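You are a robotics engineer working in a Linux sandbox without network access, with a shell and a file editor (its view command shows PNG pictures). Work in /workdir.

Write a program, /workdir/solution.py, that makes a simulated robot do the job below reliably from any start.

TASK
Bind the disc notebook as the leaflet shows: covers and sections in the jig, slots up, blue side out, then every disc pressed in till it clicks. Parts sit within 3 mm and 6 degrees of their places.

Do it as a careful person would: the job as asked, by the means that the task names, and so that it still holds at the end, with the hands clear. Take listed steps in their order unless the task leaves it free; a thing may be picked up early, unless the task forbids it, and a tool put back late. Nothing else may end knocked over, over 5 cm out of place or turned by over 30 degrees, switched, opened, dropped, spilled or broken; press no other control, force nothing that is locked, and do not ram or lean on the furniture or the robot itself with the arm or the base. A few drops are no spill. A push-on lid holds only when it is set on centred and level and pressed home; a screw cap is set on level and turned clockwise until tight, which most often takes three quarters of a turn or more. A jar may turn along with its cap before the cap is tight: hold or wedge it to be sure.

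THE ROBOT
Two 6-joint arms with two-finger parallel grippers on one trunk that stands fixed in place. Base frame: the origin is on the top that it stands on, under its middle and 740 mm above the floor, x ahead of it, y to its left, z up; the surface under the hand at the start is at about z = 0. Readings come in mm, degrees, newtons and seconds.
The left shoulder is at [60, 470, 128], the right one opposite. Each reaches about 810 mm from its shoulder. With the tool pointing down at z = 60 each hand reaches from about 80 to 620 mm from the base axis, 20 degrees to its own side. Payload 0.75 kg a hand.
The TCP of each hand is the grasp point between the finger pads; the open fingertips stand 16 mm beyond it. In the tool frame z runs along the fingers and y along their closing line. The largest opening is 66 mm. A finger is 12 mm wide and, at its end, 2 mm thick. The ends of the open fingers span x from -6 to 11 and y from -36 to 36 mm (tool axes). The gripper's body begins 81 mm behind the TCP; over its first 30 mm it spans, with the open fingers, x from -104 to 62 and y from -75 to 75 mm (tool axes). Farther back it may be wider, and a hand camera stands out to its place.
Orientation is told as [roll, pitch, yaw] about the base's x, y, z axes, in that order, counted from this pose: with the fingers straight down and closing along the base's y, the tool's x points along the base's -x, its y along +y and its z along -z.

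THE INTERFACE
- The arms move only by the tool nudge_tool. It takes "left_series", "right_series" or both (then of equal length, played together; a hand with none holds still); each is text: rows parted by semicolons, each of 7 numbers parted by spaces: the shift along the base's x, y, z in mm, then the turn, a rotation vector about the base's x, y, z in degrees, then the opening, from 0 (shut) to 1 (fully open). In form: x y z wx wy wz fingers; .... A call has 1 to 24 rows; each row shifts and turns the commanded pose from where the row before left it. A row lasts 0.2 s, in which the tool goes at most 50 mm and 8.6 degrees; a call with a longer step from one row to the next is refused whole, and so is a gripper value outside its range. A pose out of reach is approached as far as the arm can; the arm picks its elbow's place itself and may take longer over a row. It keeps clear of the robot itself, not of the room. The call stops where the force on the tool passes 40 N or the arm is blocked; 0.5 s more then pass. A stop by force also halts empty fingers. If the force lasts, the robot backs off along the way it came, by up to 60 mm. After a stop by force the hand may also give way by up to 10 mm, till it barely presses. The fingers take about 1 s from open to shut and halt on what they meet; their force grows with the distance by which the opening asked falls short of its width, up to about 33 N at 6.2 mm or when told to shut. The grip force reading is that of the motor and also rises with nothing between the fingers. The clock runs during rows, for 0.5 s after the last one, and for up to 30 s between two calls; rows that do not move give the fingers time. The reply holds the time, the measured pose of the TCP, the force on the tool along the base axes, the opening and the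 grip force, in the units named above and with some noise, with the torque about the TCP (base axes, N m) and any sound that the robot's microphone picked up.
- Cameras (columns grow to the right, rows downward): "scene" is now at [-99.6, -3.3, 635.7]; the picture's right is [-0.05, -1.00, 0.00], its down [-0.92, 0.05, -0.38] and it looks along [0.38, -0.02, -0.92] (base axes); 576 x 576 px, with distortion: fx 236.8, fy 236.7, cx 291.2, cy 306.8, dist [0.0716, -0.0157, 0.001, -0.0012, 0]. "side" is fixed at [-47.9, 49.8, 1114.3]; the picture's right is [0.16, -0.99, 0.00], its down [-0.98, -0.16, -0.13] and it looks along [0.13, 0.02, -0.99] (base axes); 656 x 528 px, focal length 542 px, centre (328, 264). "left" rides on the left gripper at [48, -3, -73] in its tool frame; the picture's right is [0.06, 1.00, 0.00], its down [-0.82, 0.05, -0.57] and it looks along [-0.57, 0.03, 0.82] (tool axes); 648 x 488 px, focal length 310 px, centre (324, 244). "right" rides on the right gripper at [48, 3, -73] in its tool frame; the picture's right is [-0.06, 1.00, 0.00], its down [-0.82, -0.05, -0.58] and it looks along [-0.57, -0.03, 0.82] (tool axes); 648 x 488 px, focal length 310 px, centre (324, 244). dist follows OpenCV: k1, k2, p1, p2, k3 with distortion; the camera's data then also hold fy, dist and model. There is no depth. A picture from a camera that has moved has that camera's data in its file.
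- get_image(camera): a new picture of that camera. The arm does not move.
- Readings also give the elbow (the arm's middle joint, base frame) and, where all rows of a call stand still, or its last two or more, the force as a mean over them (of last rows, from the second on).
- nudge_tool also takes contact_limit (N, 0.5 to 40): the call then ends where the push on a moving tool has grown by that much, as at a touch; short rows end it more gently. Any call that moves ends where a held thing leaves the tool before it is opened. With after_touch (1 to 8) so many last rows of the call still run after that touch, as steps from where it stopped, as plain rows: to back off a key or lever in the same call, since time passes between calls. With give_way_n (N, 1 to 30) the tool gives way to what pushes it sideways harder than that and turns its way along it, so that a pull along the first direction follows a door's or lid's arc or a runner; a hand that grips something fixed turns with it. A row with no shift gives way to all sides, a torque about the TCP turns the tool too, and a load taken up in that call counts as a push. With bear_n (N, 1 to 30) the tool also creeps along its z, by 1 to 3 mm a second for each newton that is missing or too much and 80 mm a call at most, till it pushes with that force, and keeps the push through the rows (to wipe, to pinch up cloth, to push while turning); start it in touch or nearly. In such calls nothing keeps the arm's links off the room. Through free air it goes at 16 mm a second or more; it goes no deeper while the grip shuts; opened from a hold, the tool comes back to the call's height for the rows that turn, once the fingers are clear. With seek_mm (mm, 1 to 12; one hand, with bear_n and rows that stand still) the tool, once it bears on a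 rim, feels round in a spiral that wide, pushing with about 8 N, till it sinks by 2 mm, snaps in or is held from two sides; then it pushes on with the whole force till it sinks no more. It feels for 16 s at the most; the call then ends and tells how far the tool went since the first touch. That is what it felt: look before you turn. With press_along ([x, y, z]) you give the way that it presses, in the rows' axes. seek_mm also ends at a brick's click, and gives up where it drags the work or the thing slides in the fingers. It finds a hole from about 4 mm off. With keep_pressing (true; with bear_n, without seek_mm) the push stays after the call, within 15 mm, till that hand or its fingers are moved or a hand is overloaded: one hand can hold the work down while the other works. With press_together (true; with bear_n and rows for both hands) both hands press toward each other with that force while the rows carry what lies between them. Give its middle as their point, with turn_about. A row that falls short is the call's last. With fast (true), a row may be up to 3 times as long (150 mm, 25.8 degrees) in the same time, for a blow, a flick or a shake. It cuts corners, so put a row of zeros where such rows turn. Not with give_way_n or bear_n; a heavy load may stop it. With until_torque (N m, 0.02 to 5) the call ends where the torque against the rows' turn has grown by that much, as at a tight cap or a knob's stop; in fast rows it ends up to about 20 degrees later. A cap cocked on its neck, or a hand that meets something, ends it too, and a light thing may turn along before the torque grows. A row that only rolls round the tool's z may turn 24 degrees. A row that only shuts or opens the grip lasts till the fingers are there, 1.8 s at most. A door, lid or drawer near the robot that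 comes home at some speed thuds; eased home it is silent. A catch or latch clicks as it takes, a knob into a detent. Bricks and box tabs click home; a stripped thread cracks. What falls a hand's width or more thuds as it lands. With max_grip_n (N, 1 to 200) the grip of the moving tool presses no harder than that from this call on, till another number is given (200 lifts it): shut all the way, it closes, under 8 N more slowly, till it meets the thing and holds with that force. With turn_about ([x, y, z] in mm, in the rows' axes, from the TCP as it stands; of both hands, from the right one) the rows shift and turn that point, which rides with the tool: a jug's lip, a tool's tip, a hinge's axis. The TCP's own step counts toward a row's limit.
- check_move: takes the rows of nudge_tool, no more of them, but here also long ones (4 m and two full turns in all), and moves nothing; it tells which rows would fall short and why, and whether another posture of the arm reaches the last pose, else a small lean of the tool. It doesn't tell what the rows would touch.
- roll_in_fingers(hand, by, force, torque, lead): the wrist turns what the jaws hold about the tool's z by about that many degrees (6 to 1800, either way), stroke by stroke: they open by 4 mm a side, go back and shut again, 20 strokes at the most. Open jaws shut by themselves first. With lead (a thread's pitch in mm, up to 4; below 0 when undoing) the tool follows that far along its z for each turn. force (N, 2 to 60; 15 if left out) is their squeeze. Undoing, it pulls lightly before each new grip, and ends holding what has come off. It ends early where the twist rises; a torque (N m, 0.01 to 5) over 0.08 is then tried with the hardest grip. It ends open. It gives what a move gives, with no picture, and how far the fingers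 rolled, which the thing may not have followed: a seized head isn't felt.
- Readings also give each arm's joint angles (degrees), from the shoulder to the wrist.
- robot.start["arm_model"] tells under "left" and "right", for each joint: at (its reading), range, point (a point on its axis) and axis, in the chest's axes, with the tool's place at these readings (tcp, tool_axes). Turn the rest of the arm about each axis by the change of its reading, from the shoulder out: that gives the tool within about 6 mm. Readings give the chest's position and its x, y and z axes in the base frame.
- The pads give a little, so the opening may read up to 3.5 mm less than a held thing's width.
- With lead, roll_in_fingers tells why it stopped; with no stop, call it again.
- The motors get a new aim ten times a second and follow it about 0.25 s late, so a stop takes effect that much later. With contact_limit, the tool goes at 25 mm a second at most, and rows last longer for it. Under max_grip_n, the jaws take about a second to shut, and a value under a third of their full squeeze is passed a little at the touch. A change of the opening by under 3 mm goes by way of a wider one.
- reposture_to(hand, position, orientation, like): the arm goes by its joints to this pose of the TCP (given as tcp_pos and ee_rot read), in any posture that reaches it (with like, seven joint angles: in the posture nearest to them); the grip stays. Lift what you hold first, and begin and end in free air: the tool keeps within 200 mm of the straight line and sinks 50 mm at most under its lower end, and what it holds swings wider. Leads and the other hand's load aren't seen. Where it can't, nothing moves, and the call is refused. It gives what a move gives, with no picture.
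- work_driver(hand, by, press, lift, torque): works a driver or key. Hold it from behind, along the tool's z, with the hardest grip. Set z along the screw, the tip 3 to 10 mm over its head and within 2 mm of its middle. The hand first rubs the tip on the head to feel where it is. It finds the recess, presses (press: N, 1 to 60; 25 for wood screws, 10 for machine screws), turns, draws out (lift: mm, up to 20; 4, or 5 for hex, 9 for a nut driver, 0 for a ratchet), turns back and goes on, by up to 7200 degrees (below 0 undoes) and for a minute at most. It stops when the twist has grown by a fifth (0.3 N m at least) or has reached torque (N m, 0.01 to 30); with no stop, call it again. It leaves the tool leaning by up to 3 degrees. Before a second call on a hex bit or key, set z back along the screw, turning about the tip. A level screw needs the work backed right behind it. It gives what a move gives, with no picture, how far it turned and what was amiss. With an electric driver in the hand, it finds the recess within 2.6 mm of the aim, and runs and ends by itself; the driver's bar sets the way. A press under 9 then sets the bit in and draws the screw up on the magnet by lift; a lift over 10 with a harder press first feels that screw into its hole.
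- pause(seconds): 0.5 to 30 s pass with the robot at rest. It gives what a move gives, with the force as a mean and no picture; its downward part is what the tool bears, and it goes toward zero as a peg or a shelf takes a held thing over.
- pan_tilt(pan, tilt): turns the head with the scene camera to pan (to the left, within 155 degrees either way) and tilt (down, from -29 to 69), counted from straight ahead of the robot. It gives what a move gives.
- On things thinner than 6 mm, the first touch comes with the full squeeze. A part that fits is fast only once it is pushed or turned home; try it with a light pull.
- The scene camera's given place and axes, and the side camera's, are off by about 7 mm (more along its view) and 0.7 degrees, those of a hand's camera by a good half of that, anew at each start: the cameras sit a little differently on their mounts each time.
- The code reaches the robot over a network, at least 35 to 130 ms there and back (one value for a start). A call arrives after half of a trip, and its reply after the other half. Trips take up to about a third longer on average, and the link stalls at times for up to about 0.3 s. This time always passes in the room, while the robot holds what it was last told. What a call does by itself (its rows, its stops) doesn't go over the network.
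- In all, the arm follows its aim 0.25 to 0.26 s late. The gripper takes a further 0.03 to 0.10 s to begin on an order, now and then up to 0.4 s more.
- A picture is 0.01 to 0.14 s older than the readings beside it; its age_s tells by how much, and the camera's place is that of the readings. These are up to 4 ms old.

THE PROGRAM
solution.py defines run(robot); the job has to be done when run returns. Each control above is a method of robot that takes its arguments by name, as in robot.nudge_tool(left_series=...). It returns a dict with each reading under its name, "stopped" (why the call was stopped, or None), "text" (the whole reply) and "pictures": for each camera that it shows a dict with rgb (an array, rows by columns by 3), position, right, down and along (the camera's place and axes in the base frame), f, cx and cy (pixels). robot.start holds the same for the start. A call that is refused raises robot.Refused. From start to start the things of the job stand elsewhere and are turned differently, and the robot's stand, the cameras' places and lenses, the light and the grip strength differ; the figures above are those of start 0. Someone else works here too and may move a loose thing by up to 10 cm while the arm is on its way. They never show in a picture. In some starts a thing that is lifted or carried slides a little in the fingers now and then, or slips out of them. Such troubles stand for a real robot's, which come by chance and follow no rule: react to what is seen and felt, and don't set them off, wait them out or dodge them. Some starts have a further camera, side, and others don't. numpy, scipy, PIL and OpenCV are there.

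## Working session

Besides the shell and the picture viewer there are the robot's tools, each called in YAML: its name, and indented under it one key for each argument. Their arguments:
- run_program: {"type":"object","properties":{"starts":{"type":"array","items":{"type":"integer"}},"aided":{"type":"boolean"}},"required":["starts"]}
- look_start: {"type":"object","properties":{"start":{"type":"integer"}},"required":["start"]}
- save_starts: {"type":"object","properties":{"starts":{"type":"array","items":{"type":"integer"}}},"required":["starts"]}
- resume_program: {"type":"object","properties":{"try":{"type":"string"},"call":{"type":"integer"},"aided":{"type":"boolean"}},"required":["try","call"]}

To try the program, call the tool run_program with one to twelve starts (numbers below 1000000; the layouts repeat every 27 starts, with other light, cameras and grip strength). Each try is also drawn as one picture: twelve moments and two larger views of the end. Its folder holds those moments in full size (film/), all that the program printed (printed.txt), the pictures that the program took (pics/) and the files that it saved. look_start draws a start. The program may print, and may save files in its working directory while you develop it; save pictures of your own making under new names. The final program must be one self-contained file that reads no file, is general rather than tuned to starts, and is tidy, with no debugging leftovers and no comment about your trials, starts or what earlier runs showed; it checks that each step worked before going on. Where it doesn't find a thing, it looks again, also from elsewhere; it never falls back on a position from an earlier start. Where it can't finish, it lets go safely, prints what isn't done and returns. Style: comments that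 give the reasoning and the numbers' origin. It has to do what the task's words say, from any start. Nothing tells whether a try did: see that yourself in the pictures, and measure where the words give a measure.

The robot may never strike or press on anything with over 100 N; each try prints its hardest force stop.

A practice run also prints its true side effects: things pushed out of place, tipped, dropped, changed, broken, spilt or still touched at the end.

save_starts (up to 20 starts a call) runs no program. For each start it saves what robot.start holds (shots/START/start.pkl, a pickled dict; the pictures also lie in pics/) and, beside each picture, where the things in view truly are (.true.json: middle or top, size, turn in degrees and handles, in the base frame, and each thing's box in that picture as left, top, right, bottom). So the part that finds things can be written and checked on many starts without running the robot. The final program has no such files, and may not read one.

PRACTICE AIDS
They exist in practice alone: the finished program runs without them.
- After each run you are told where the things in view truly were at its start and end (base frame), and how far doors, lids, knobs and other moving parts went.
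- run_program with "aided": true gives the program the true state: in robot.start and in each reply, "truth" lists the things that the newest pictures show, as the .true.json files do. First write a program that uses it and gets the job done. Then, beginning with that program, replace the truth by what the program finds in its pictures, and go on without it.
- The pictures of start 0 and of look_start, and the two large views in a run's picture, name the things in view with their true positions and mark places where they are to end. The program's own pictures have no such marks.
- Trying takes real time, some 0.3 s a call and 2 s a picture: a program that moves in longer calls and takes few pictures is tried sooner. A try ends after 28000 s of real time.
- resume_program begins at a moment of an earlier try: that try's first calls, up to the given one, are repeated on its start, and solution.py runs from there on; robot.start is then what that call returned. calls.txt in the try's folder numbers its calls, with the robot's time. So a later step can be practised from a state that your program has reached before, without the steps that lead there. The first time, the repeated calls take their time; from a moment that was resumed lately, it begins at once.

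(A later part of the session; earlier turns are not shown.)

```bash
cd /workdir && wc -l src/*.py dev/*.py && cat src/a_core.py
```

```text
   514 src/a_core.py
    99 src/b_things.py
   256 src/c_scene.py
    78 src/d_calib.py
   124 src/e_job.py
   222 src/f_sheets.py
   170 src/g_discs.py
    32 dev/ba0.py
    36 dev/base.py
    23 dev/cal1.py
    25 dev/cal2.py
    24 dev/cal3.py
     6 dev/ed.py
    41 dev/fing.py
    37 dev/fing2.py
     3 dev/fr.py
    27 dev/kin.py
    40 dev/lib.py
     8 dev/m1.py
    11 dev/m2.py
    13 dev/mont.py
    18 dev/t_col.py
    13 dev/t_fr.py
    18 dev/t_held.py
    65 dev/t_jig.py
    21 dev/t_lock.py
    10 dev/t_near.py
     5 dev/t_rack.py
    18 dev/t_reach.py
    21 dev/t_scale.py
    23 dev/t_scene.py
     7 dev/t_x.py
    89 dev/trk.py
    42 dev/wrap.py
    17 dev/zoom.py
  2156 total
import copy
import itertools
from collections import namedtuple

import cv2
import numpy as np
from scipy.optimize import least_squares
from scipy.spatial import ConvexHull


class Unfinished(Exception):
    """A step could not be done; the message says which."""


class Blocked(Unfinished):
    """A move through what should have been free air was stopped."""


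class Slipped(Exception):
    """What the hand held has left it."""


# ------------------------------------------------------------------ geometry
# Millimetres and degrees throughout. A pose is a 4 x 4 matrix.

def turn(vector):
    return cv2.Rodrigues(np.radians(np.asarray(vector, float)))[0]


def turn_of(R):
    """Rotation vector of R (not meant for half turns)."""
    axis = np.array([R[2, 1] - R[1, 2], R[0, 2] - R[2, 0], R[1, 0] - R[0, 1]]) / 2
    sine = np.linalg.norm(axis)
    return axis * (np.degrees(np.arctan2(sine, (np.trace(R) - 1) / 2)) / max(sine, 1e-12))


def pose(position=(0, 0, 0), R=None):
    T = np.eye(4)
    T[:3, 3] = position
    if R is not None:
        T[:3, :3] = R
    return T


def upright(x, y, z, yaw):
    return pose((x, y, z), turn((0, 0, yaw)))


def twist(x):
    return pose(x[:3], turn(x[3:]))


def inverse(T):
    return pose(-T[:3, :3].T @ T[:3, 3], T[:3, :3].T)


def carry(T, points):
    return np.asarray(points, float) @ T[:3, :3].T + T[:3, 3]


def gap(A, B):
    """Shift and turn, in the outer frame, that take pose A to pose B."""
    return np.r_[B[:3, 3] - A[:3, 3], turn_of(B[:3, :3] @ A[:3, :3].T)]


def shifted(T, x):
    """Pose T shifted, and turned about its own origin, in the outer frame."""
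    return pose(T[:3, 3] + x[:3], turn(x[3:]) @ T[:3, :3] if len(x) > 3 else T[:3, :3])


def raised(T, dz):
    return shifted(T, (0, 0, dz))


def yaw_of(T):
    return np.degrees(np.arctan2(T[1, 0], T[0, 0]))


def unit(v):
    v = np.asarray(v, float)
    return v / np.maximum(np.linalg.norm(v, axis=-1, keepdims=True), 1e-12)


def lattice(xs, ys, zs):
    return np.array(list(itertools.product(xs, ys, zs)), float)


def tool_pose(position, ahead, lean=0.0):
    """Fingers down with the camera looking toward `ahead`; `lean` swings the fingers that way too."""
    x = -unit([ahead[0], ahead[1], 0])
    z = np.array([0, 0, -1.0])
    y = np.cross(z, x)
    return pose(position, turn(-lean * y) @ np.column_stack([x, y, z]))


def tips_at(position, ahead, lean=0.0):
    """The same, but with the middle of the fingertips at `position`."""
    return tool_pose(position, ahead, lean) @ pose((-PAD_X, 0, -TIP))


# ---------------------------------------------------------------------- arms

JOINTS = [0, 1, 3, 4, 5, 6]         # the third of the seven listed joints is a dummy
FULL_OPENING = 66.0
TIP = 16.0                          # the fingertips stand this far beyond the TCP
PAD_X = 2.7                         # the middle of the fingertip, along the tool's x


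class Link:
    """The robot's interface, with the newest readings."""

    def __init__(self, robot):
        self.robot = robot
        self.now = robot.start
        self.clicks = 0

    def call(self, name, **arguments):
        reply = getattr(self.robot, name)(**arguments)
        self.clicks += any(word in str(reply.get('heard')) for word in ('snap', 'click'))
        if 'left_tcp_pos' in reply:
            self.now = reply
        return reply

    def picture(self, camera):
        return self.call('get_image', camera=camera)['pictures'][camera]


class Arm:
    """One arm, commanded in true poses.

    Two errors lie between a command and the fingers. Friction leaves each joint short of its
    aim by a dead band, which the readings show and `move` adds in advance. The joints' zeros are
    off, which only pictures show; `adjust` fills in `zeros` and `mount`.
    """

    def __init__(self, link, side):
        self.link, self.side = link, side
        start = link.now
        model = start['arm_model'][side]
        chest = pose(start['chest position'], np.array(start['chest axes']).T)
        self.at = np.array(model['at'])[JOINTS]
        self.limits = np.array(model['range'])[JOINTS]
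        self.points = carry(chest, np.array(model['point'])[JOINTS])
        self.axes = unit(np.array(model['axis'])[JOINTS] @ chest[:3, :3].T)
        left, _, right = np.linalg.svd(np.array(model['tool_axes']).T)
        self.tool_at = chest @ pose(model['tcp'], left @ right)
        self.zeros = np.zeros(6)
        self.mount = self.fitted_mount = inverse(self.read_pose()) @ camera_pose(start['pictures'][side])
        self.opening = FULL_OPENING
        self.held_width = 0.0
        # The motors' aim is plan + bias + slack: `bias` makes up for the sag, and `slack` swings
        # between -band and +band with the joint's direction. The bands are half the difference
        # in lag between slow moves there and back.
        self.plan = self.joints()
        self.aim = self.joints()
        self.bias, self.slack = np.zeros(6), np.zeros(6)
        self.band = np.array([0.25, 0.68, 0.42, 0.18, 0.16, 0.16])

    def reading(self, name):
        return self.link.now[f'{self.side}_{name}']

    def read_pose(self):
        roll, pitch, yaw = self.reading('ee_rot')
        R = turn((0, 0, yaw)) @ turn((0, pitch, 0)) @ turn((roll, 0, 0)) @ np.diag([-1.0, 1, -1])
        return pose(self.reading('tcp_pos'), R)

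    def chain(self, q):
        """Tool pose and Jacobian (per degree) at joint angles q."""
        T, points, axes = np.eye(4), [], []
        for axis, point, angle in zip(self.axes, self.points, q - self.at):
            points.append(carry(T, point))
            axes.append(T[:3, :3] @ axis)
            R = turn(axis * angle)
            T = T @ pose(point - R @ point, R)
        T = T @ self.tool_at
        return T, np.vstack([np.radians(np.cross(axes, T[:3, 3] - np.array(points))).T, np.array(axes).T])

    def solve(self, T, q, low=-np.inf, high=np.inf):
        """Joint angles for tool pose T, on the same branch as q. At a bound, the tool's direction gives way."""
        q = np.clip(q, low, high)
        weights = np.array([1, 1, 1, 0.5, 0.5, 0.5])
        for _ in range(40):
            now, jacobian = self.chain(q)
            jacobian, miss = jacobian * weights[:, None], gap(now, T) * weights
            for _ in range(3):
                step = np.linalg.solve(jacobian.T @ jacobian + 1e-4 * np.eye(6), jacobian.T @ miss)
                held = ((q <= low) & (step < 0)) | ((q >= high) & (step > 0))
                if not held.any():
                    break
                jacobian[:, held] = 0
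            largest = np.abs(step).max()
            q = np.clip(q + step * min(1.0, 15 / max(largest, 1e-9)), low, high)
            if largest < 1e-3:
                break
        return q

    def joints_for(self, T):
        """The joint readings for a true tool pose, 4 degrees inside the limits and with the elbow bent."""
        low, high = (self.limits + (4, -4)).T
        low[2] = 28.0       # the arm is straight at about 9
        return self.solve(T, self.plan + self.zeros, low + self.zeros, high + self.zeros) - self.zeros

    def joints(self):
        # The pose is read more finely than the joint angles, so these are worked out from it.
        return self.solve(self.read_pose(), np.array(self.reading('joint angles'))[JOINTS])

    def pose(self):
        return self.chain(self.joints() + self.zeros)[0]

    def reaches(self, T):
        return np.abs(gap(self.chain(self.joints_for(T) + self.zeros)[0], T)).max() < 0.1

    def rows(self, steps):
        text = '; '.join(' '.join(f'{v:.3f}' for v in (*step, self.opening / FULL_OPENING)) for step in steps)
        return {f'{self.side}_series': text}

    def clears(self, T):
        """Whether the robot would let the hand go to a pose: it stops short of its own body."""
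        step = gap(self.chain(self.aim)[0], self.chain(self.joints_for(T) + self.bias)[0])
        return 'fall short' not in self.link.call('check_move', **self.rows([step]))['text']

    def send(self, aims):
        """Play a list of joint aims as rows. Returns False if the call was stopped or fell short."""
        steps, last = [], self.chain(self.aim)[0]
        for aim in aims:
            T = self.chain(aim)[0]
            step = gap(last, T)
            parts = int(max(np.linalg.norm(step[:3]) / 49, np.linalg.norm(step[3:]) / 8.4)) + 1
            steps += [step / parts] * parts
            last = T
        self.aim = aims[-1]
        for first in range(0, len(steps), 24):
            reply = self.link.call('nudge_tool', **self.rows(steps[first:first + 24]))
            done = not reply['stopped'] and 'out of reach' not in reply['text']
            if not done:
                # A stop puts the aim on the reading; a row that falls short leaves it where it got to.
                self.plan, self.slack = self.joints(), np.zeros(6)
                self.aim = self.plan + (0 if reply['stopped'] else self.bias)
                break
        if self.reading('opening') < 0.4 * self.held_width:
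            self.held_width = 0.0
            raise Slipped
        return done

    def aim_for(self, q):
        """The next aim on a planned path; a joint that turns back crosses its dead band first."""
        self.slack = np.clip(self.slack + 8 * (q - self.plan), -self.band, self.band)
        self.plan = q
        return q + self.bias + self.slack

    def planned(self):
        return self.chain(self.plan + self.zeros)[0]

    def line(self, goal, step):
        """Aims for a straight line to a true tool pose, eased at both ends."""
        here = self.planned()
        whole = gap(here, goal)
        count = int(1.3 * max(np.linalg.norm(whole[:3]) / step, np.linalg.norm(whole[3:]) / 7)) + 2
        parts = np.arange(1, count + 1) / count
        return [self.aim_for(self.joints_for(shifted(here, whole * part)))
                for part in 0.4 * parts + 0.3 * (1 - np.cos(np.pi * parts))]

    def push(self, *goals, step):
        """Go through true tool poses, `step` mm a row at most. Returns False if the call ended early."""
        aims = [aim for goal in goals for aim in self.line(goal, step)]
        return self.send(aims + aims[-1:])

    def learn(self, share):
        """In free air, what the joints are short of the plan is sag, which is under 3 degrees."""
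        self.bias = np.clip(self.bias + share * (self.plan - self.joints()), -3, 3)

    def move(self, *goals, step=30.0):
        """Go through true tool poses in free air."""
        if not self.push(*goals, step=step):
            raise Blocked(f'the {self.side} hand was stopped on its way')
        self.learn(np.where(np.abs(self.slack) == self.band, 1, 0.5))

    def settle(self, goal, within=0.7):
        """Go to a pose exactly, in free air, ready to go on downward.

        A joint's lag repeats only if it always comes in from the same side, so each try backs
        every joint off by a quarter degree and brings it in again, slowly. Height may be three
        times as far off as `within`.
        """
        q = self.joints_for(goal)
        down = np.linalg.solve(self.chain(q)[1], [0, 0, -1, 0, 0, 0])
        way = np.where(down < 0, -1, 1)
        back = q - 0.25 * way - 2 * down
        for gain in (1.0, 0.6, 0.5, 0.5, 0.5, 0.5):
            aims = self.line(self.chain(back + self.zeros)[0], 20)
            self.plan, self.slack = q, way * self.band
            first, last = back + self.bias - self.slack, q + self.bias + self.slack
            done = self.send(aims + list(np.linspace(first, last, 6)) + [last])
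            miss = gap(self.pose(), self.planned())
            if not done or (gain < 1 and np.linalg.norm(miss[:3]) > 8):
                raise Blocked(f'something held the {self.side} hand back')
            if np.linalg.norm(miss[:3] * (1, 1, 1 / 3)) < within and np.linalg.norm(miss[3:]) < 0.3 + 0.3 * within:
                return
            self.learn(gain)

    def lower(self, goal, step=6.0):
        """Go down to a pose where something may be in the way. Returns False if the hand is held up.

        The arm gives about 1 mm per newton, so stages of 18 mm keep the force low; in free air it
        ends up to 6 mm off.
        """
        start = self.planned()
        whole = gap(start, goal)
        stages = int(np.linalg.norm(whole[:3]) / 18) + 1
        for part in np.arange(1, stages + 1) / stages:
            if not self.push(shifted(start, whole * part), step=step):
                return False
            if self.pose()[2, 3] - self.planned()[2, 3] > 8:
                return False
        return True

    def grip(self, opening):
        self.opening, self.held_width = opening, 0.0
        self.send([self.aim] * 3)
        return self.reading('opening')

    def take(self, thickness):
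        """Shut the fingers and say whether they hold something this thick (the pads give up to 3.5 mm)."""
        width = self.grip(0)
        if max(0.6, thickness - 3.5) <= width <= thickness + 1:
            self.held_width = width
        return self.held_width > 0

    def finger_corners(self):
        """The corners of the two tapering fingers as they stand now, in the tool frame."""
        half = self.reading('opening') / 2
        return [np.array([(x, s * (half + y), z) for xs, ys, z in FINGER_SECTIONS for x in xs for y in ys])
                for s in (1, -1)]

    def solids(self):
        """What this hand hides from another camera."""
        return placed(self.pose(), [solid(corners) for corners in self.finger_corners()] + [GRIPPER_BODY])

    def look(self):
        """A picture from the hand's camera, placed by the calibrated arm, with the fingers masked."""
        view = View(self.link.picture(self.side), self.pose() @ self.mount)
        mask = np.zeros(view.hidden.shape, np.uint8)
        for corners in self.finger_corners():
            pixels = view.project(carry(self.pose(), corners))
            cv2.fillConvexPoly(mask, cv2.convexHull(np.round(pixels).astype(np.int32)), 1)
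        view.hidden = cv2.dilate(mask, np.ones((9, 9))) > 0
        return view


# ------------------------------------------------------------------ pictures

def camera_pose(picture):
    left, _, right = np.linalg.svd(np.column_stack([picture[k] for k in ('right', 'down', 'along')]))
    return pose(picture['position'], left @ right)


class View:
    """A picture with its camera. `hidden` marks pixels that must not be used."""

    def __init__(self, picture, T=None):
        self.T = camera_pose(picture) if T is None else T
        self.focal = np.array([picture['f'], picture.get('fy', picture['f'])])
        self.centre = np.array([picture['cx'], picture['cy']]) - 0.5
        self.rgb = np.asarray(picture['rgb'])
        if picture.get('dist') is not None and np.any(picture['dist']):
            K = np.array([[self.focal[0], 0, self.centre[0]], [0, self.focal[1], self.centre[1]], [0, 0, 1]])
            self.rgb = cv2.undistort(self.rgb, K, np.array(picture['dist'], float))
        # The root evens out contrast between lit and shaded parts.
        self.soft = cv2.GaussianBlur(np.sqrt(self.rgb.astype(np.float32)), (0, 0), 0.6)
        self.hidden = np.zeros(self.rgb.shape[:2], bool)

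    def redness(self):
        """This view with only the edges of red things."""
        view, (red, green, blue) = copy.copy(self), cv2.split(self.soft ** 2)
        view.soft = np.dstack([8 * np.clip((red - green) / (red + green + 20), 0.15, 0.45)] * 3)
        return view

    def project(self, points):
        local = (points - self.T[:3, 3]) @ self.T[:3, :3]
        return local[..., :2] / np.maximum(local[..., 2:], 1.0) * self.focal + self.centre

    def on_level(self, pixels, z):
        """Where the rays through these pixels meet the level z."""
        pixels = np.asarray(pixels, float)
        rays = np.concatenate([(pixels - self.centre) / self.focal, np.ones_like(pixels[..., :1])], -1)
        rays = rays @ self.T[:3, :3].T
        return self.T[:3, 3] + rays * ((z - self.T[2, 3]) / np.minimum(rays[..., 2:], -1e-3))

    def shows(self, pixels, margin=3):
        height, width = self.hidden.shape
        inside = (pixels > margin).all(-1) & (pixels < [width - 1 - margin, height - 1 - margin]).all(-1)
        return inside & ~at_pixels(self.hidden, pixels)


def at_pixels(image, pixels):
    columns = np.clip(pixels[..., 0] + 0.5, 0, image.shape[1] - 1).astype(np.intp)
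    rows = np.clip(pixels[..., 1] + 0.5, 0, image.shape[0] - 1).astype(np.intp)
    return image[rows, columns]


def between_pixels(image, pixels):
    pixels = pixels.astype(np.float32)
    return cv2.remap(image, pixels[..., 0], pixels[..., 1], cv2.INTER_LINEAR, borderMode=cv2.BORDER_REPLICATE)


def solid(corners):
    """A convex body as the planes that bound it."""
    return np.unique(np.round(ConvexHull(np.array(corners, float)).equations, 5), axis=0)


def box(xs, ys, zs):
    return solid(list(itertools.product(xs, ys, zs)))


def ring(radius, sides):
    """Corners of a closed polygon in the xy plane that stands for a circle."""
    angles = np.linspace(0, 2 * np.pi, sides + 1)
    return radius * (1 + 3.3 / sides ** 2) * np.column_stack([np.cos(angles), np.sin(angles), 0 * angles])


def path(corners):
    return list(zip(corners, corners[1:]))


def placed(T, solids):
    return [planes @ inverse(T) for planes in solids]


def blocked(points, eye, solids):
    """Which points are hidden from the eye. The solids shrink a little so as not to hide their own edges."""
    result = np.zeros(len(points), bool)
    for planes in solids:
        height = points @ planes[:, :3].T + planes[:, 3] + 0.2
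        slope = (eye - points) @ planes[:, :3].T
        crossing = -height / np.where(np.abs(slope) < 1e-9, 1e-9, slope)
        enters = np.where(slope <= -1e-9, crossing, 0).max(1)
        leaves = np.where(slope > -1e-9, crossing, 1).min(1)
        result |= np.maximum(enters, 0) < np.minimum(leaves, 1)
    return result


class Shape:
    """A thing's edges, as points with directions, and the solids that make it up."""

    def __init__(self, edges, solids=(), spacing=4.0):
        points, directions, labels = [], [], []
        for label, (a, b) in enumerate(np.array(edges, float)):
            count = max(2, min(int(np.linalg.norm(b - a) / spacing), 32))
            points += [a + (b - a) * (k + 1) / (count + 1) for k in range(count)]
            directions += [unit(b - a)] * count
            labels += [label] * count
        self.points, self.directions, self.labels = np.array(points), np.array(directions), np.array(labels)
        self.solids = list(solids)

    def outline(self, view, T, others=()):
        """The edge points that this view shows: their numbers, pixels and normals in the picture."""
        points = carry(T, self.points)
        pixels = view.project(points)
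        seen = np.flatnonzero(view.shows(pixels))
        seen = seen[~blocked(points[seen], view.T[:3, 3], placed(T, self.solids) + list(others))]
        along = view.project(points[seen] + self.directions[seen] @ T[:3, :3].T) - pixels[seen]
        return seen, pixels[seen], unit(along[:, ::-1] * [1, -1])


def find_edges(view, pixels, normals, reach):
    """Offset along each normal to the strongest edge nearby, and that edge's contrast."""
    offsets = np.arange(-reach - 1, reach + 1.01, 0.5)
    line = pixels[:, None] + normals[:, None] * offsets[:, None]
    sideways = (normals[:, ::-1] * [1, -1])[:, None]
    profile = sum(between_pixels(view.soft, line + k * sideways) for k in (-1.5, 0, 1.5)) / 3
    slope, offsets = np.linalg.norm(profile[:, 2:] - profile[:, :-2], axis=2), offsets[1:-1]
    peak = (slope[:, 1:-1] >= slope[:, 2:]) & (slope[:, 1:-1] > slope[:, :-2])
    best = np.argmax(peak * slope[:, 1:-1] * np.exp(-(offsets[1:-1] / reach) ** 2), 1)
    each = np.arange(len(pixels))
    before, top, after = (slope[each, best + k] for k in range(3))
    vertex = 0.25 * (before - after) / np.minimum(before - 2 * top + after, -1e-6)
    return offsets[best + 1] + np.clip(vertex, -0.5, 0.5), top * peak[each, best]


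Fit = namedtuple('Fit', 'T share covariance')


def track(views, shape, T, spread, reaches=(6, 4, 3, 2, 2), others=(), prior=None):
    """Fit a shape's pose to the edges in the views.

    `spread` is how far the pose may lie from `prior` (by default the first guess T), along and
    about the shape's own axes. The fit holds the pose, the share of edge points that met an edge,
    and the pose's covariance on those axes for edges that are good to a pixel.
    """
    prior = T if prior is None else prior
    stiffness = 1 / np.asarray(spread, float) ** 2
    for reach in reaches:
        matches = []
        for view in views:
            seen, pixels, normals = shape.outline(view, T, others)
            if len(seen):
                offsets, contrast = find_edges(view, pixels, normals, reach)
                matches.append((view, shape.points[seen], pixels + normals * offsets[:, None], normals, contrast))
        if not matches:
            return Fit(T, 0.0, np.diag(1 / stiffness))
        contrast = np.concatenate([m[4] for m in matches])

        def misses(at):
            return np.concatenate([((v.project(carry(at, p)) - q) * n).sum(1) for v, p, q, n, _ in matches])

        for _ in range(4):
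            miss = misses(T)
            jacobian = np.array([misses(T @ twist(1e-3 * e)) - miss for e in np.eye(6)]).T / 1e-3
            # Faint edges (wood grain) count little, and far ones hardly at all.
            weight = np.clip(contrast / 0.6, 0, 1) ** 2 / (1 + (3 * miss / reach) ** 2) ** 2
            drift = gap(np.eye(4), inverse(prior) @ T)
            covariance = np.linalg.inv(jacobian.T @ (jacobian * weight[:, None]) + np.diag(stiffness))
            T = T @ twist(-covariance @ (jacobian.T @ (weight * miss) + stiffness * drift))
    return Fit(T, float(np.mean((np.abs(misses(T)) < 0.8) & (contrast > 0.25))), covariance)
```

```bash
cd /workdir && cat src/b_things.py src/c_scene.py
```

```text
# -------------------------------------------------------------------- things
# Sizes are measured on the parts themselves. The jig's frame lies on the table under its middle:
# x along the slot, y across it, z up.

PLATE = (125.0, 45.0, 10.0)         # half length, half width and top of the jig's base plate
SLOT = (89.8, 12.6, 53.0)           # half length, half width and top of the slot's straight part
MOUTH = (94.7, 17.5, 65.5)          # the same where the lead-ins end, at the jig's top
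WALL = (101.6, 24.5)                # half length and half width over the walls
SCREWS = np.array([(a * 114.2, b * 31.9, 11.6) for a in (1, -1) for b in (1, -1)])
SCREW_RADIUS = 4.0
FLOOR = 12.0                        # the slot's floor

SHEET_HALF, SHEET_HEIGHT = 89.0, 100.0
NOTCHES = 25.0 * np.arange(-3, 4)   # the seven slots along a sheet's top edge
# The leaflet's steps 2 to 6, from the back of the notebook to its front, with their thickness.
SHEETS = {'black': 2.0, 'yellow': 6.0, 'white': 6.0, 'pink': 6.0, 'blue': 2.0}
TOP = FLOOR + SHEET_HEIGHT          # the sheets' top edges, in the jig and in the rack alike
RACK_PITCH = 45.0                   # the spacing of the rack's bays

DISC_RADIUS, DISC_THICKNESS = 18.0, 5.0
DISC_HEIGHT, SEAT = 32.0, TOP + 7   # a disc's middle in the stand, and at the bottom of a notch
# The stand's pockets: a row of four and a row of three, with the discs' axes along the rows.
POCKETS = np.array([(x, -35.0, DISC_HEIGHT) for x in (-60, -20, 20, 60)]
                   + [(x, 35.0, DISC_HEIGHT) for x in (-40, 0, 40)])
STAND = (85.0, 62.0, 22.0)          # half length, half width and top of the stand


def jig_shape():
    (px, py, pz), (sx, sy, sz), (mx, my, top), (wx, wy) = PLATE, SLOT, MOUTH, WALL
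    edges, solids = [], [box((-px, px), (-py, py), (0, pz))]
    for a in (1, -1):
        solids.append(solid([(a * x, y, z) for y in (wy, -wy)
                             for x, z in ((sx, pz), (wx, pz), (wx, top), (mx, top), (sx, sz))]))
        solids.append(solid([(x, a * y, z) for x in (sx, -sx)
                             for y, z in ((sy, pz), (wy, pz), (wy, top), (my, top), (sy, sz))]))
        edges += [[(a * x, -y, z), (a * x, y, z)]
                  for x, y, z in (PLATE, (wx, wy, top), (mx, wy, top), (wx, wy, pz), (sx, wy, sz))]
        edges += [[(-x, a * y, z), (x, a * y, z)] for x, y, z in (PLATE, (sx, wy, top), (sx, my, top), (wx, wy, pz))]
        for b in (1, -1):
            corners = [(wx, wy, pz), (wx, wy, top), (mx, wy, top), (sx, wy, sz), (sx, wy, top), (sx, my, top),
                       SLOT, (sx, sy, sz - 20)]
            edges += path(np.array(corners) * (a, b, 1))
    for screw in SCREWS:
        edges += path(screw + ring(SCREW_RADIUS, 8))
    return Shape(edges, solids)


def finger_shape():
    """The outline of the open fingers, in the tool frame: tip, far edge and near edge."""
    edges = []
    for s in (-1, 1):
        edges += [[(7.75, s * 33, TIP), (-2.3, s * 33, TIP)], [(-2.3, s * 33, TIP), (-9.5, s * 33, TIP - 45)],
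                  [(7.75, s * 34, TIP), (13.5, s * 39.3, TIP - 22)]]
    return Shape(edges, spacing=1.0)


def sheets_shape(places):
    """Parallel sheets (colour: its y), from the middle of their slotted edges: x along these, z up."""
    edges, solids = [], []
    stops = np.r_[-SHEET_HALF, NOTCHES, SHEET_HALF]
    for colour, middle in places.items():
        faces = middle - SHEETS[colour] / 2, middle + SHEETS[colour] / 2
        solids.append(box((-SHEET_HALF, SHEET_HALF), faces, (-SHEET_HEIGHT, 0)))
        for y in faces:
            edges += [[(a + 1, y, 0), (b - 1, y, 0)] for a, b in zip(stops, stops[1:])]
            edges += path([(-SHEET_HALF, y, -3), (-SHEET_HALF, y, -SHEET_HEIGHT), (SHEET_HALF, y, -SHEET_HEIGHT),
                           (SHEET_HALF, y, -3)])
    return Shape(edges, solids, spacing=3.0)


class DiscShape(Shape):
    """A disc about its x axis. Its rim is rounded, so only its silhouette has firm edges."""

    def __init__(self):
        circle, half = np.roll(ring(DISC_RADIUS - 0.3, 24), 1, axis=1), np.array([DISC_THICKNESS / 2 - 0.2, 0, 0])
        super().__init__(path(circle + half) + path(circle - half), [solid(np.r_[circle + half, circle - half])])
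        rim = np.repeat(circle[:-1], 2, axis=0) + np.tile([0.4 * half, -0.4 * half], (24, 1))
        self.points = np.r_[self.points, rim]
        self.directions = np.r_[self.directions, np.tile([1.0, 0, 0], (len(rim), 1))]

    def outline(self, view, T, others=()):
        seen, pixels, normals = super().outline(view, T, others)
        hull = cv2.convexHull(view.project(carry(T, self.points)).astype(np.float32))
        on = np.array([cv2.pointPolygonTest(hull, tuple(map(float, p)), True) < 0.3 for p in pixels], bool)
        return seen[on], pixels[on], normals[on]


JIG = jig_shape()
DISC = DiscShape()
SHEET = {colour: sheets_shape({colour: 0}) for colour in SHEETS}
TABS = lattice(np.r_[-84, NOTCHES[1:] - 12.5, 84], [0], [0])      # a sheet's top edge between its notches
RACK_BODY = box((-70, 70), (-115, 115), (0, 42))
STAND_BODY = box((-STAND[0], STAND[0]), (-STAND[1], STAND[1]), (0, STAND[2] + 2))
FINGERS = finger_shape()
# A finger's extent along the tool's x, and outward from its pad, at its tip and at its root.
FINGER_SECTIONS = [((-2.3, 7.75), (0, 1.5), TIP), ((-25, 29), (0, 21), TIP - 80)]
GRIPPER_BODY = box((-104, 75), (-75, 75), (-220, -70))


# ------------------------------------------------------------ finding things

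def colour_maps(view):
    """For each colour of the job, how well each pixel has it, from 0 to 1.

    Hue and saturation are taken after scaling the channels so that the table's wood, the commonest
    warm colour around the robot's foot, has its usual tint; that removes the camera's colour cast.
    """
    rgb = cv2.GaussianBlur(view.rgb.astype(np.float32), (0, 0), 0.6) + 1
    pixels = view.project(lattice(np.arange(0, 400, 8), np.arange(-400, 401, 8), [0]))
    some = at_pixels(rgb, pixels[view.shows(pixels)])
    green, blue = some[:, 1] / some[:, 0], some[:, 2] / some[:, 0]
    woody = (green > 0.62) & (green < 0.95) & (blue > 0.35) & (blue < green - 0.12) & (some[:, 0] > 60)
    wood = np.median(some[woody], 0) if woody.sum() > 50 else np.array([160.0, 128, 88])
    rgb *= (np.array([1.0, 0.80, 0.55]) / wood).astype(np.float32)
    hue, saturation, value = cv2.split(cv2.cvtColor(rgb, cv2.COLOR_RGB2HSV))

    def rising(x, low, high):
        return np.clip((x - low) / (high - low), 0, 1)

    def near(middle, width):
        return rising(np.abs((hue - middle + 180) % 360 - 180), width + 6, width)

    lit = rising(value, 0.15, 0.3)
    return {
        'red': near(5, 11) * rising(saturation, 0.5, 0.65) * lit,
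        'pink': near(335, 18) * rising(saturation, 0.15, 0.3) * lit,
        'yellow': near(54, 9) * rising(saturation, 0.38, 0.5) * lit,
        'blue': near(215, 22) * rising(saturation, 0.35, 0.5) * lit,
        'white': rising(saturation, 0.22, 0.14) * rising(value, 0.75, 1.0),
        'black': rising(value + 0.5 * saturation, 0.8, 0.55),
        'wood': near(33, 9) * rising(saturation, 0.25, 0.35) * rising(saturation, 0.8, 0.7) * rising(value, 0.2, 0.4),
        'steel': rising(saturation, 0.3, 0.18) * rising(value, 0.3, 0.45),
        'dark': rising(value, 0.6, 0.15),
    }


def spread_out(grid, points):
    """Model points at each (x, y, yaw) of the grid: an array of grid by points by 3."""
    c, s = np.cos(np.radians(grid[:, 2:])), np.sin(np.radians(grid[:, 2:]))
    x, y, z = np.asarray(points, float).T
    return np.stack([grid[:, :1] + c * x - s * y, grid[:, 1:2] + s * x + c * y, np.tile(z, (len(grid), 1))], -1)


def search(score, xs, ys, yaws, keep=1):
    """The best distinct (x, y, yaw) on a grid, each refined, as (score, place) from the best down."""
    grid = np.stack(np.meshgrid(xs, ys, yaws, indexing='ij'), -1).reshape(-1, 3).astype(float)
    scores = np.concatenate([score(grid[k:k + 4000]) for k in range(0, len(grid), 4000)])
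    steps = np.array([axis[1] - axis[0] if len(axis) > 1 else 0 for axis in (xs, ys, yaws)], float)
    nearby = lattice(*[(0, -1, 1, -2, 2)] * 3) * steps
    found = []
    for _ in range(keep):
        place = grid[np.argmax(scores)]
        scores[np.linalg.norm(grid[:, :2] - place[:2], axis=1) < 15] = -np.inf
        for size in (0.5, 0.25, 0.1):
            trial = place + nearby * size
            results = score(trial)
            place = trial[np.argmax(results)]
        found.append((float(results.max()), place))
    return sorted(found, key=lambda item: -item[0])


def around(T, shift, angle):
    """Axes for a search within `shift` mm and `angle` degrees of a pose."""
    steps = np.arange(-shift, shift + 1, 4 if shift < 50 else 6)
    return T[0, 3] + steps, T[1, 3] + steps, yaw_of(T) + np.arange(-angle, angle + 1, 2 if shift < 50 else 4)


def colour_score(view, groups):
    """Score function from (map, model points, weight) groups: the weighted means of the maps there."""
    def score(grid):
        total = 0
        for image, points, weight in groups:
            pixels = view.project(spread_out(grid, points))
            shown = view.shows(pixels, 0)
            # Points out of sight count as nothing only once most of them are.
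            total = total + weight * (at_pixels(image, pixels) * shown).sum(1) / np.maximum(shown.sum(1), 0.6 * len(points))
        return total
    return score


def edge_evidence(view, shape, T):
    """Mean contrast across the shape's edges, each point capped so that no single edge decides."""
    seen, pixels, normals = shape.outline(view, T)
    if len(seen) < 0.25 * len(shape.points):
        return 0.0
    return float(np.mean(np.minimum(find_edges(view, pixels, normals, 1)[1], 0.8)))


def jig_score(view, maps, rise=0.0):
    """Score function for the jig: a dark slot within a wooden rim, and four bright screws."""
    along, up = np.linspace(-80, 80, 9), (0, 0, rise)
    dark = cv2.GaussianBlur(maps['dark'], (0, 0), 1.0)
    rim = np.r_[lattice(along, (-21, 21), [MOUTH[2]]), lattice((-99, 99), (-15, 0, 15), [MOUTH[2]])] + up
    plate = lattice((-115, 115), (-20, 0, 20), [PLATE[2]]) + up
    size = view.focal[0] / view.T[2, 3]     # pixels per mm, roughly
    spots = cv2.GaussianBlur(maps['steel'], (0, 0), 3 * size) - cv2.GaussianBlur(maps['steel'], (0, 0), 8 * size)
    return colour_score(view, [(dark, lattice(along, [0], [45]) + up, 1.5), (dark, rim, -1.5),
                               (maps['wood'], rim, 0.7), (maps['wood'], plate, 0.3), (spots, SCREWS + up, 3.0)])


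def jig_candidates(view):
    """Poses of the jig in a wide view, likeliest first."""
    score = jig_score(view, colour_maps(view))
    found = []
    for fit, (x, y, yaw) in search(score, np.arange(50, 420, 7), np.arange(-250, 251, 10), np.arange(0, 180, 6), 6):
        # The slot's dark part shifts with the light, so the edges get several starts across it.
        for across in (-8, 0, 8):
            T = upright(x, y, 0, yaw) @ pose((0, across, 0))
            T = track([view], JIG, T, (30, 30, 4, 0.5, 0.5, 10), (4, 3, 2, 1.5)).T
            found.append((edge_evidence(view, JIG, T) + 0.2 * fit, T))
    distinct = []
    for _, T in sorted(found, key=lambda item: -item[0]):
        if all(np.linalg.norm(T[:2, 3] - other[:2, 3]) > 40 for other in distinct):
            distinct.append(T)
    return distinct


def find_stand(view, pockets, near=None, red=None):
    """The disc stand, by the red discs in the given pockets. Returns its pose and the score (0 to 1)."""
    red = colour_maps(view)['red'] if red is None else red
    size = view.focal[0] / view.T[2, 3]     # pixels per mm, roughly
    red = cv2.GaussianBlur(cv2.dilate(red, np.ones((2, 2))), (0, 0), 2.5 * size)
    centres = POCKETS[list(pockets)]
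    on = (centres[:, None] + [(0, -10, 10), (0, 0, 14), (0, 10, 10), (0, 0, 4)]).reshape(-1, 3)
    off = (POCKETS[:, None] + [(-20, 0, 8), (20, 0, 8)]).reshape(-1, 3)
    score = colour_score(view, [(red, on, 1.0), (red, off, -0.7)])
    if near is None:
        axes = np.arange(-40, 420, 8), np.arange(-440, 441, 8), np.arange(0, 360, 6)
        # Only places near something red are worth the full search.
        coarse = score

        def score(grid):
            result = np.full(len(grid), -1.0)
            first = view.project(spread_out(grid, on[1:2]))[:, 0]
            worth = at_pixels(red, first) > 0.15
            result[worth] = coarse(grid[worth])
            return result
    else:
        axes = around(*near)
    fit, (x, y, yaw) = search(score, *axes, keep=3)[0]
    return upright(x, y, 0, yaw), fit


def find_rack(view, colours, bays=None, near=None):
    """The rack, by the coloured top edges of the sheets in it.

    Its frame has x along the sheets and y across the bays. Without `bays` (colour: bay number, -2
    to 2) every order of the colours is tried. Returns its pose, the bays and the score (0 to 1).
    """
    maps = colour_maps(view)
    # Black and white are common in the room as well, so they say less.
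    weights = np.array([0.4 if colour in ('black', 'white') else 1.0 for colour in colours])
    stack = np.dstack([cv2.GaussianBlur(maps[colour], (0, 0), 0.8) for colour in colours]) * weights / weights.sum()
    along = np.linspace(-80, 80, 6)
    on = lattice(along, [0], (TOP - 2, TOP - 12))
    off = np.r_[lattice(along, [0], [TOP + 12]), lattice((-98, 98), [0], (TOP - 2, TOP - 12))]
    points = np.concatenate([np.r_[on, off] + (0, RACK_PITCH * bay, 0) for bay in range(-2, 3)])
    signs = np.r_[np.full(len(on), 1 / len(on)), np.full(len(off), -0.8 / len(off))]
    orders = np.array([[bays[colour] + 2 for colour in colours]] if bays
                      else list(itertools.permutations(range(5), len(colours))))

    def by_order(grid):
        pixels = view.project(spread_out(grid, points))
        values = at_pixels(stack, pixels) * view.shows(pixels, 0)[..., None]
        fits = np.einsum('gbpc,p->gbc', values.reshape(len(grid), 5, len(signs), -1), signs)
        return fits[:, orders, np.arange(len(colours))].sum(-1)

    if near is None:
        axes = np.arange(0, 400, 8), np.arange(-400, 401, 12), np.arange(0, 360 if bays else 180, 5)
        coloured = stack[..., weights == 1].sum(-1)
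        coloured = cv2.dilate(coloured, np.ones((7, 7))) > 0.5 / weights.sum()
        middles = lattice([0], RACK_PITCH * np.arange(-2, 3), [TOP - 5])

        def score(grid):
            # Only places with a strong colour in some bay are worth the full test.
            worth = at_pixels(coloured, view.project(spread_out(grid, middles))).sum(1) >= min(2, len(colours))
            result = np.full(len(grid), -1.0)
            result[worth] = by_order(grid[worth]).max(1) if worth.any() else 0
            return result
    else:
        axes = around(*near)

        def score(grid):
            return by_order(grid).max(1)
    fit, place = search(score, *axes, keep=4)[0]
    order = orders[np.argmax(by_order(place[None])[0])] - 2
    return upright(place[0], place[1], 0, place[2]), dict(zip(colours, order.tolist())), fit



def colour_at(views, colour, points, hidden_by=()):
    """How well the model points that the views show have a colour, from 0 to 1."""
    values = [[]]
    for view in views:
        pixels = view.project(points)
        seen = view.shows(pixels) & ~blocked(points, view.T[:3, 3], hidden_by)
        values.append(at_pixels(colour_maps(view)[colour], pixels[seen]))
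    values = np.concatenate(values)
    return float(values.mean()) if len(values) else 0.0


def find_pack(view, jig, front, last, discs=()):
    """The middle of the white section's top edge, as x and y in the jig's frame, and a score.

    Across the slot it lies between a step to pink and a step to yellow; along it, the notches are
    dark lines. Only steps count, since the discs tint and shade the sheets. `last` is where it
    was, and `discs` are the poses of the discs that hide parts of it.
    """
    red, green, blue = cv2.split(2 * np.log(view.soft + 2))
    pink, yellow, light = np.clip(red - green, -0.2, 0.6), np.clip(green - blue, -0.2, 0.8), view.soft.max(2)
    lines = np.clip((cv2.GaussianBlur(light, (0, 0), 5) - cv2.GaussianBlur(light, (0, 0), 1.2)) / 2, -1, 1)
    solids = [solid for T in discs for solid in placed(T, DISC.solids)]

    def in_sight(xs):
        points = carry(jig, lattice(xs, [last[1]], [TOP])[:, None] + lattice((-2, 2), (-5, 0, 5), [0])).reshape(-1, 3)
        seen = view.shows(view.project(points)) & ~blocked(points, view.T[:3, 3], solids)
        return xs[seen.reshape(len(xs), -1).all(1)]

    def mean(image, xs, ys, shifts):
        points = carry(jig, lattice(xs, ys, [TOP]) + shifts[:, None])
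        return between_pixels(image, view.project(points)).mean(1) if len(xs) else np.zeros(len(shifts))

    tabs, notches = in_sight((TABS[:, :1] + np.arange(-4, 5, 2)).ravel()), in_sight(NOTCHES)
    ys, step = lattice([last[0]], np.arange(-12, 12.01, 0.1), [0]), np.array([0.5, 1.2, 2.0])
    across = sum(mean(image, tabs, side * (3 + step), ys) - mean(image, tabs, side * (3 - step), ys)
                 for image, side in ((pink, front), (yellow, -front)))
    xs = lattice(np.arange(-4, 4.01, 0.1), [ys[np.argmax(across), 1]], [-1])
    along = mean(lines, notches, np.arange(-7, 8, 2), xs) - 0.01 * (xs[:, 0] - last[0]) ** 2
    return xs[np.argmax(along), :2], float(across.max())


def held_disc(view, tool):
    """The middle of the disc between the pads in the tool frame, or None.

    The hand's camera lies in the disc's plane, so it sees a red bar whose two ends are tangents.
    """
    eye = carry(inverse(tool), view.T[:3, 3]) * (1, 0, 1)
    pads = np.array([PAD_X, 0, TIP - 4]) - eye
    angles = np.arctan2(pads[0], pads[2]) + np.radians(np.arange(-25, 25.01, 0.05))    # 4 to a pixel
    rays = np.column_stack([np.sin(angles), 0 * angles, np.cos(angles)])
    points = eye + np.linalg.norm(pads) * rays + lattice([0], (-0.6, -0.3, 0, 0.3, 0.6), [0])[:, None]
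    colours = between_pixels(view.soft, view.project(carry(tool, points))).mean(0)
    # Highlights on the rim leave short gaps in the bar.
    red = (colours[:, 0] > 1.3 * colours[:, 1:].max(1) + 0.3).astype(np.uint8)
    gaps = np.flatnonzero(cv2.morphologyEx(red[None], cv2.MORPH_CLOSE, np.ones((1, 101)))[0] == 0)
    steps, middle = np.arange(len(rays)), len(rays) // 2
    if middle in gaps or not len(gaps) or not gaps[0] < middle < gaps[-1]:
        return None
    # The rim mirrors its background, so the true end is the strong edge near where the red ends.
    slope = np.linalg.norm(np.roll(colours, 2, 0) - np.roll(colours, -2, 0), axis=1)
    first, last = (np.argmax(slope * np.exp(-((steps - end) / 30) ** 2))
                   for end in (gaps[gaps < middle][-1], gaps[gaps > middle][0]))
    centre = eye + unit(rays[first] + rays[last]) * DISC_RADIUS / np.sin(max(angles[last] - angles[first], 0.01) / 2)
    return centre if np.linalg.norm(centre - eye - pads) < DISC_RADIUS + 4 else None
```

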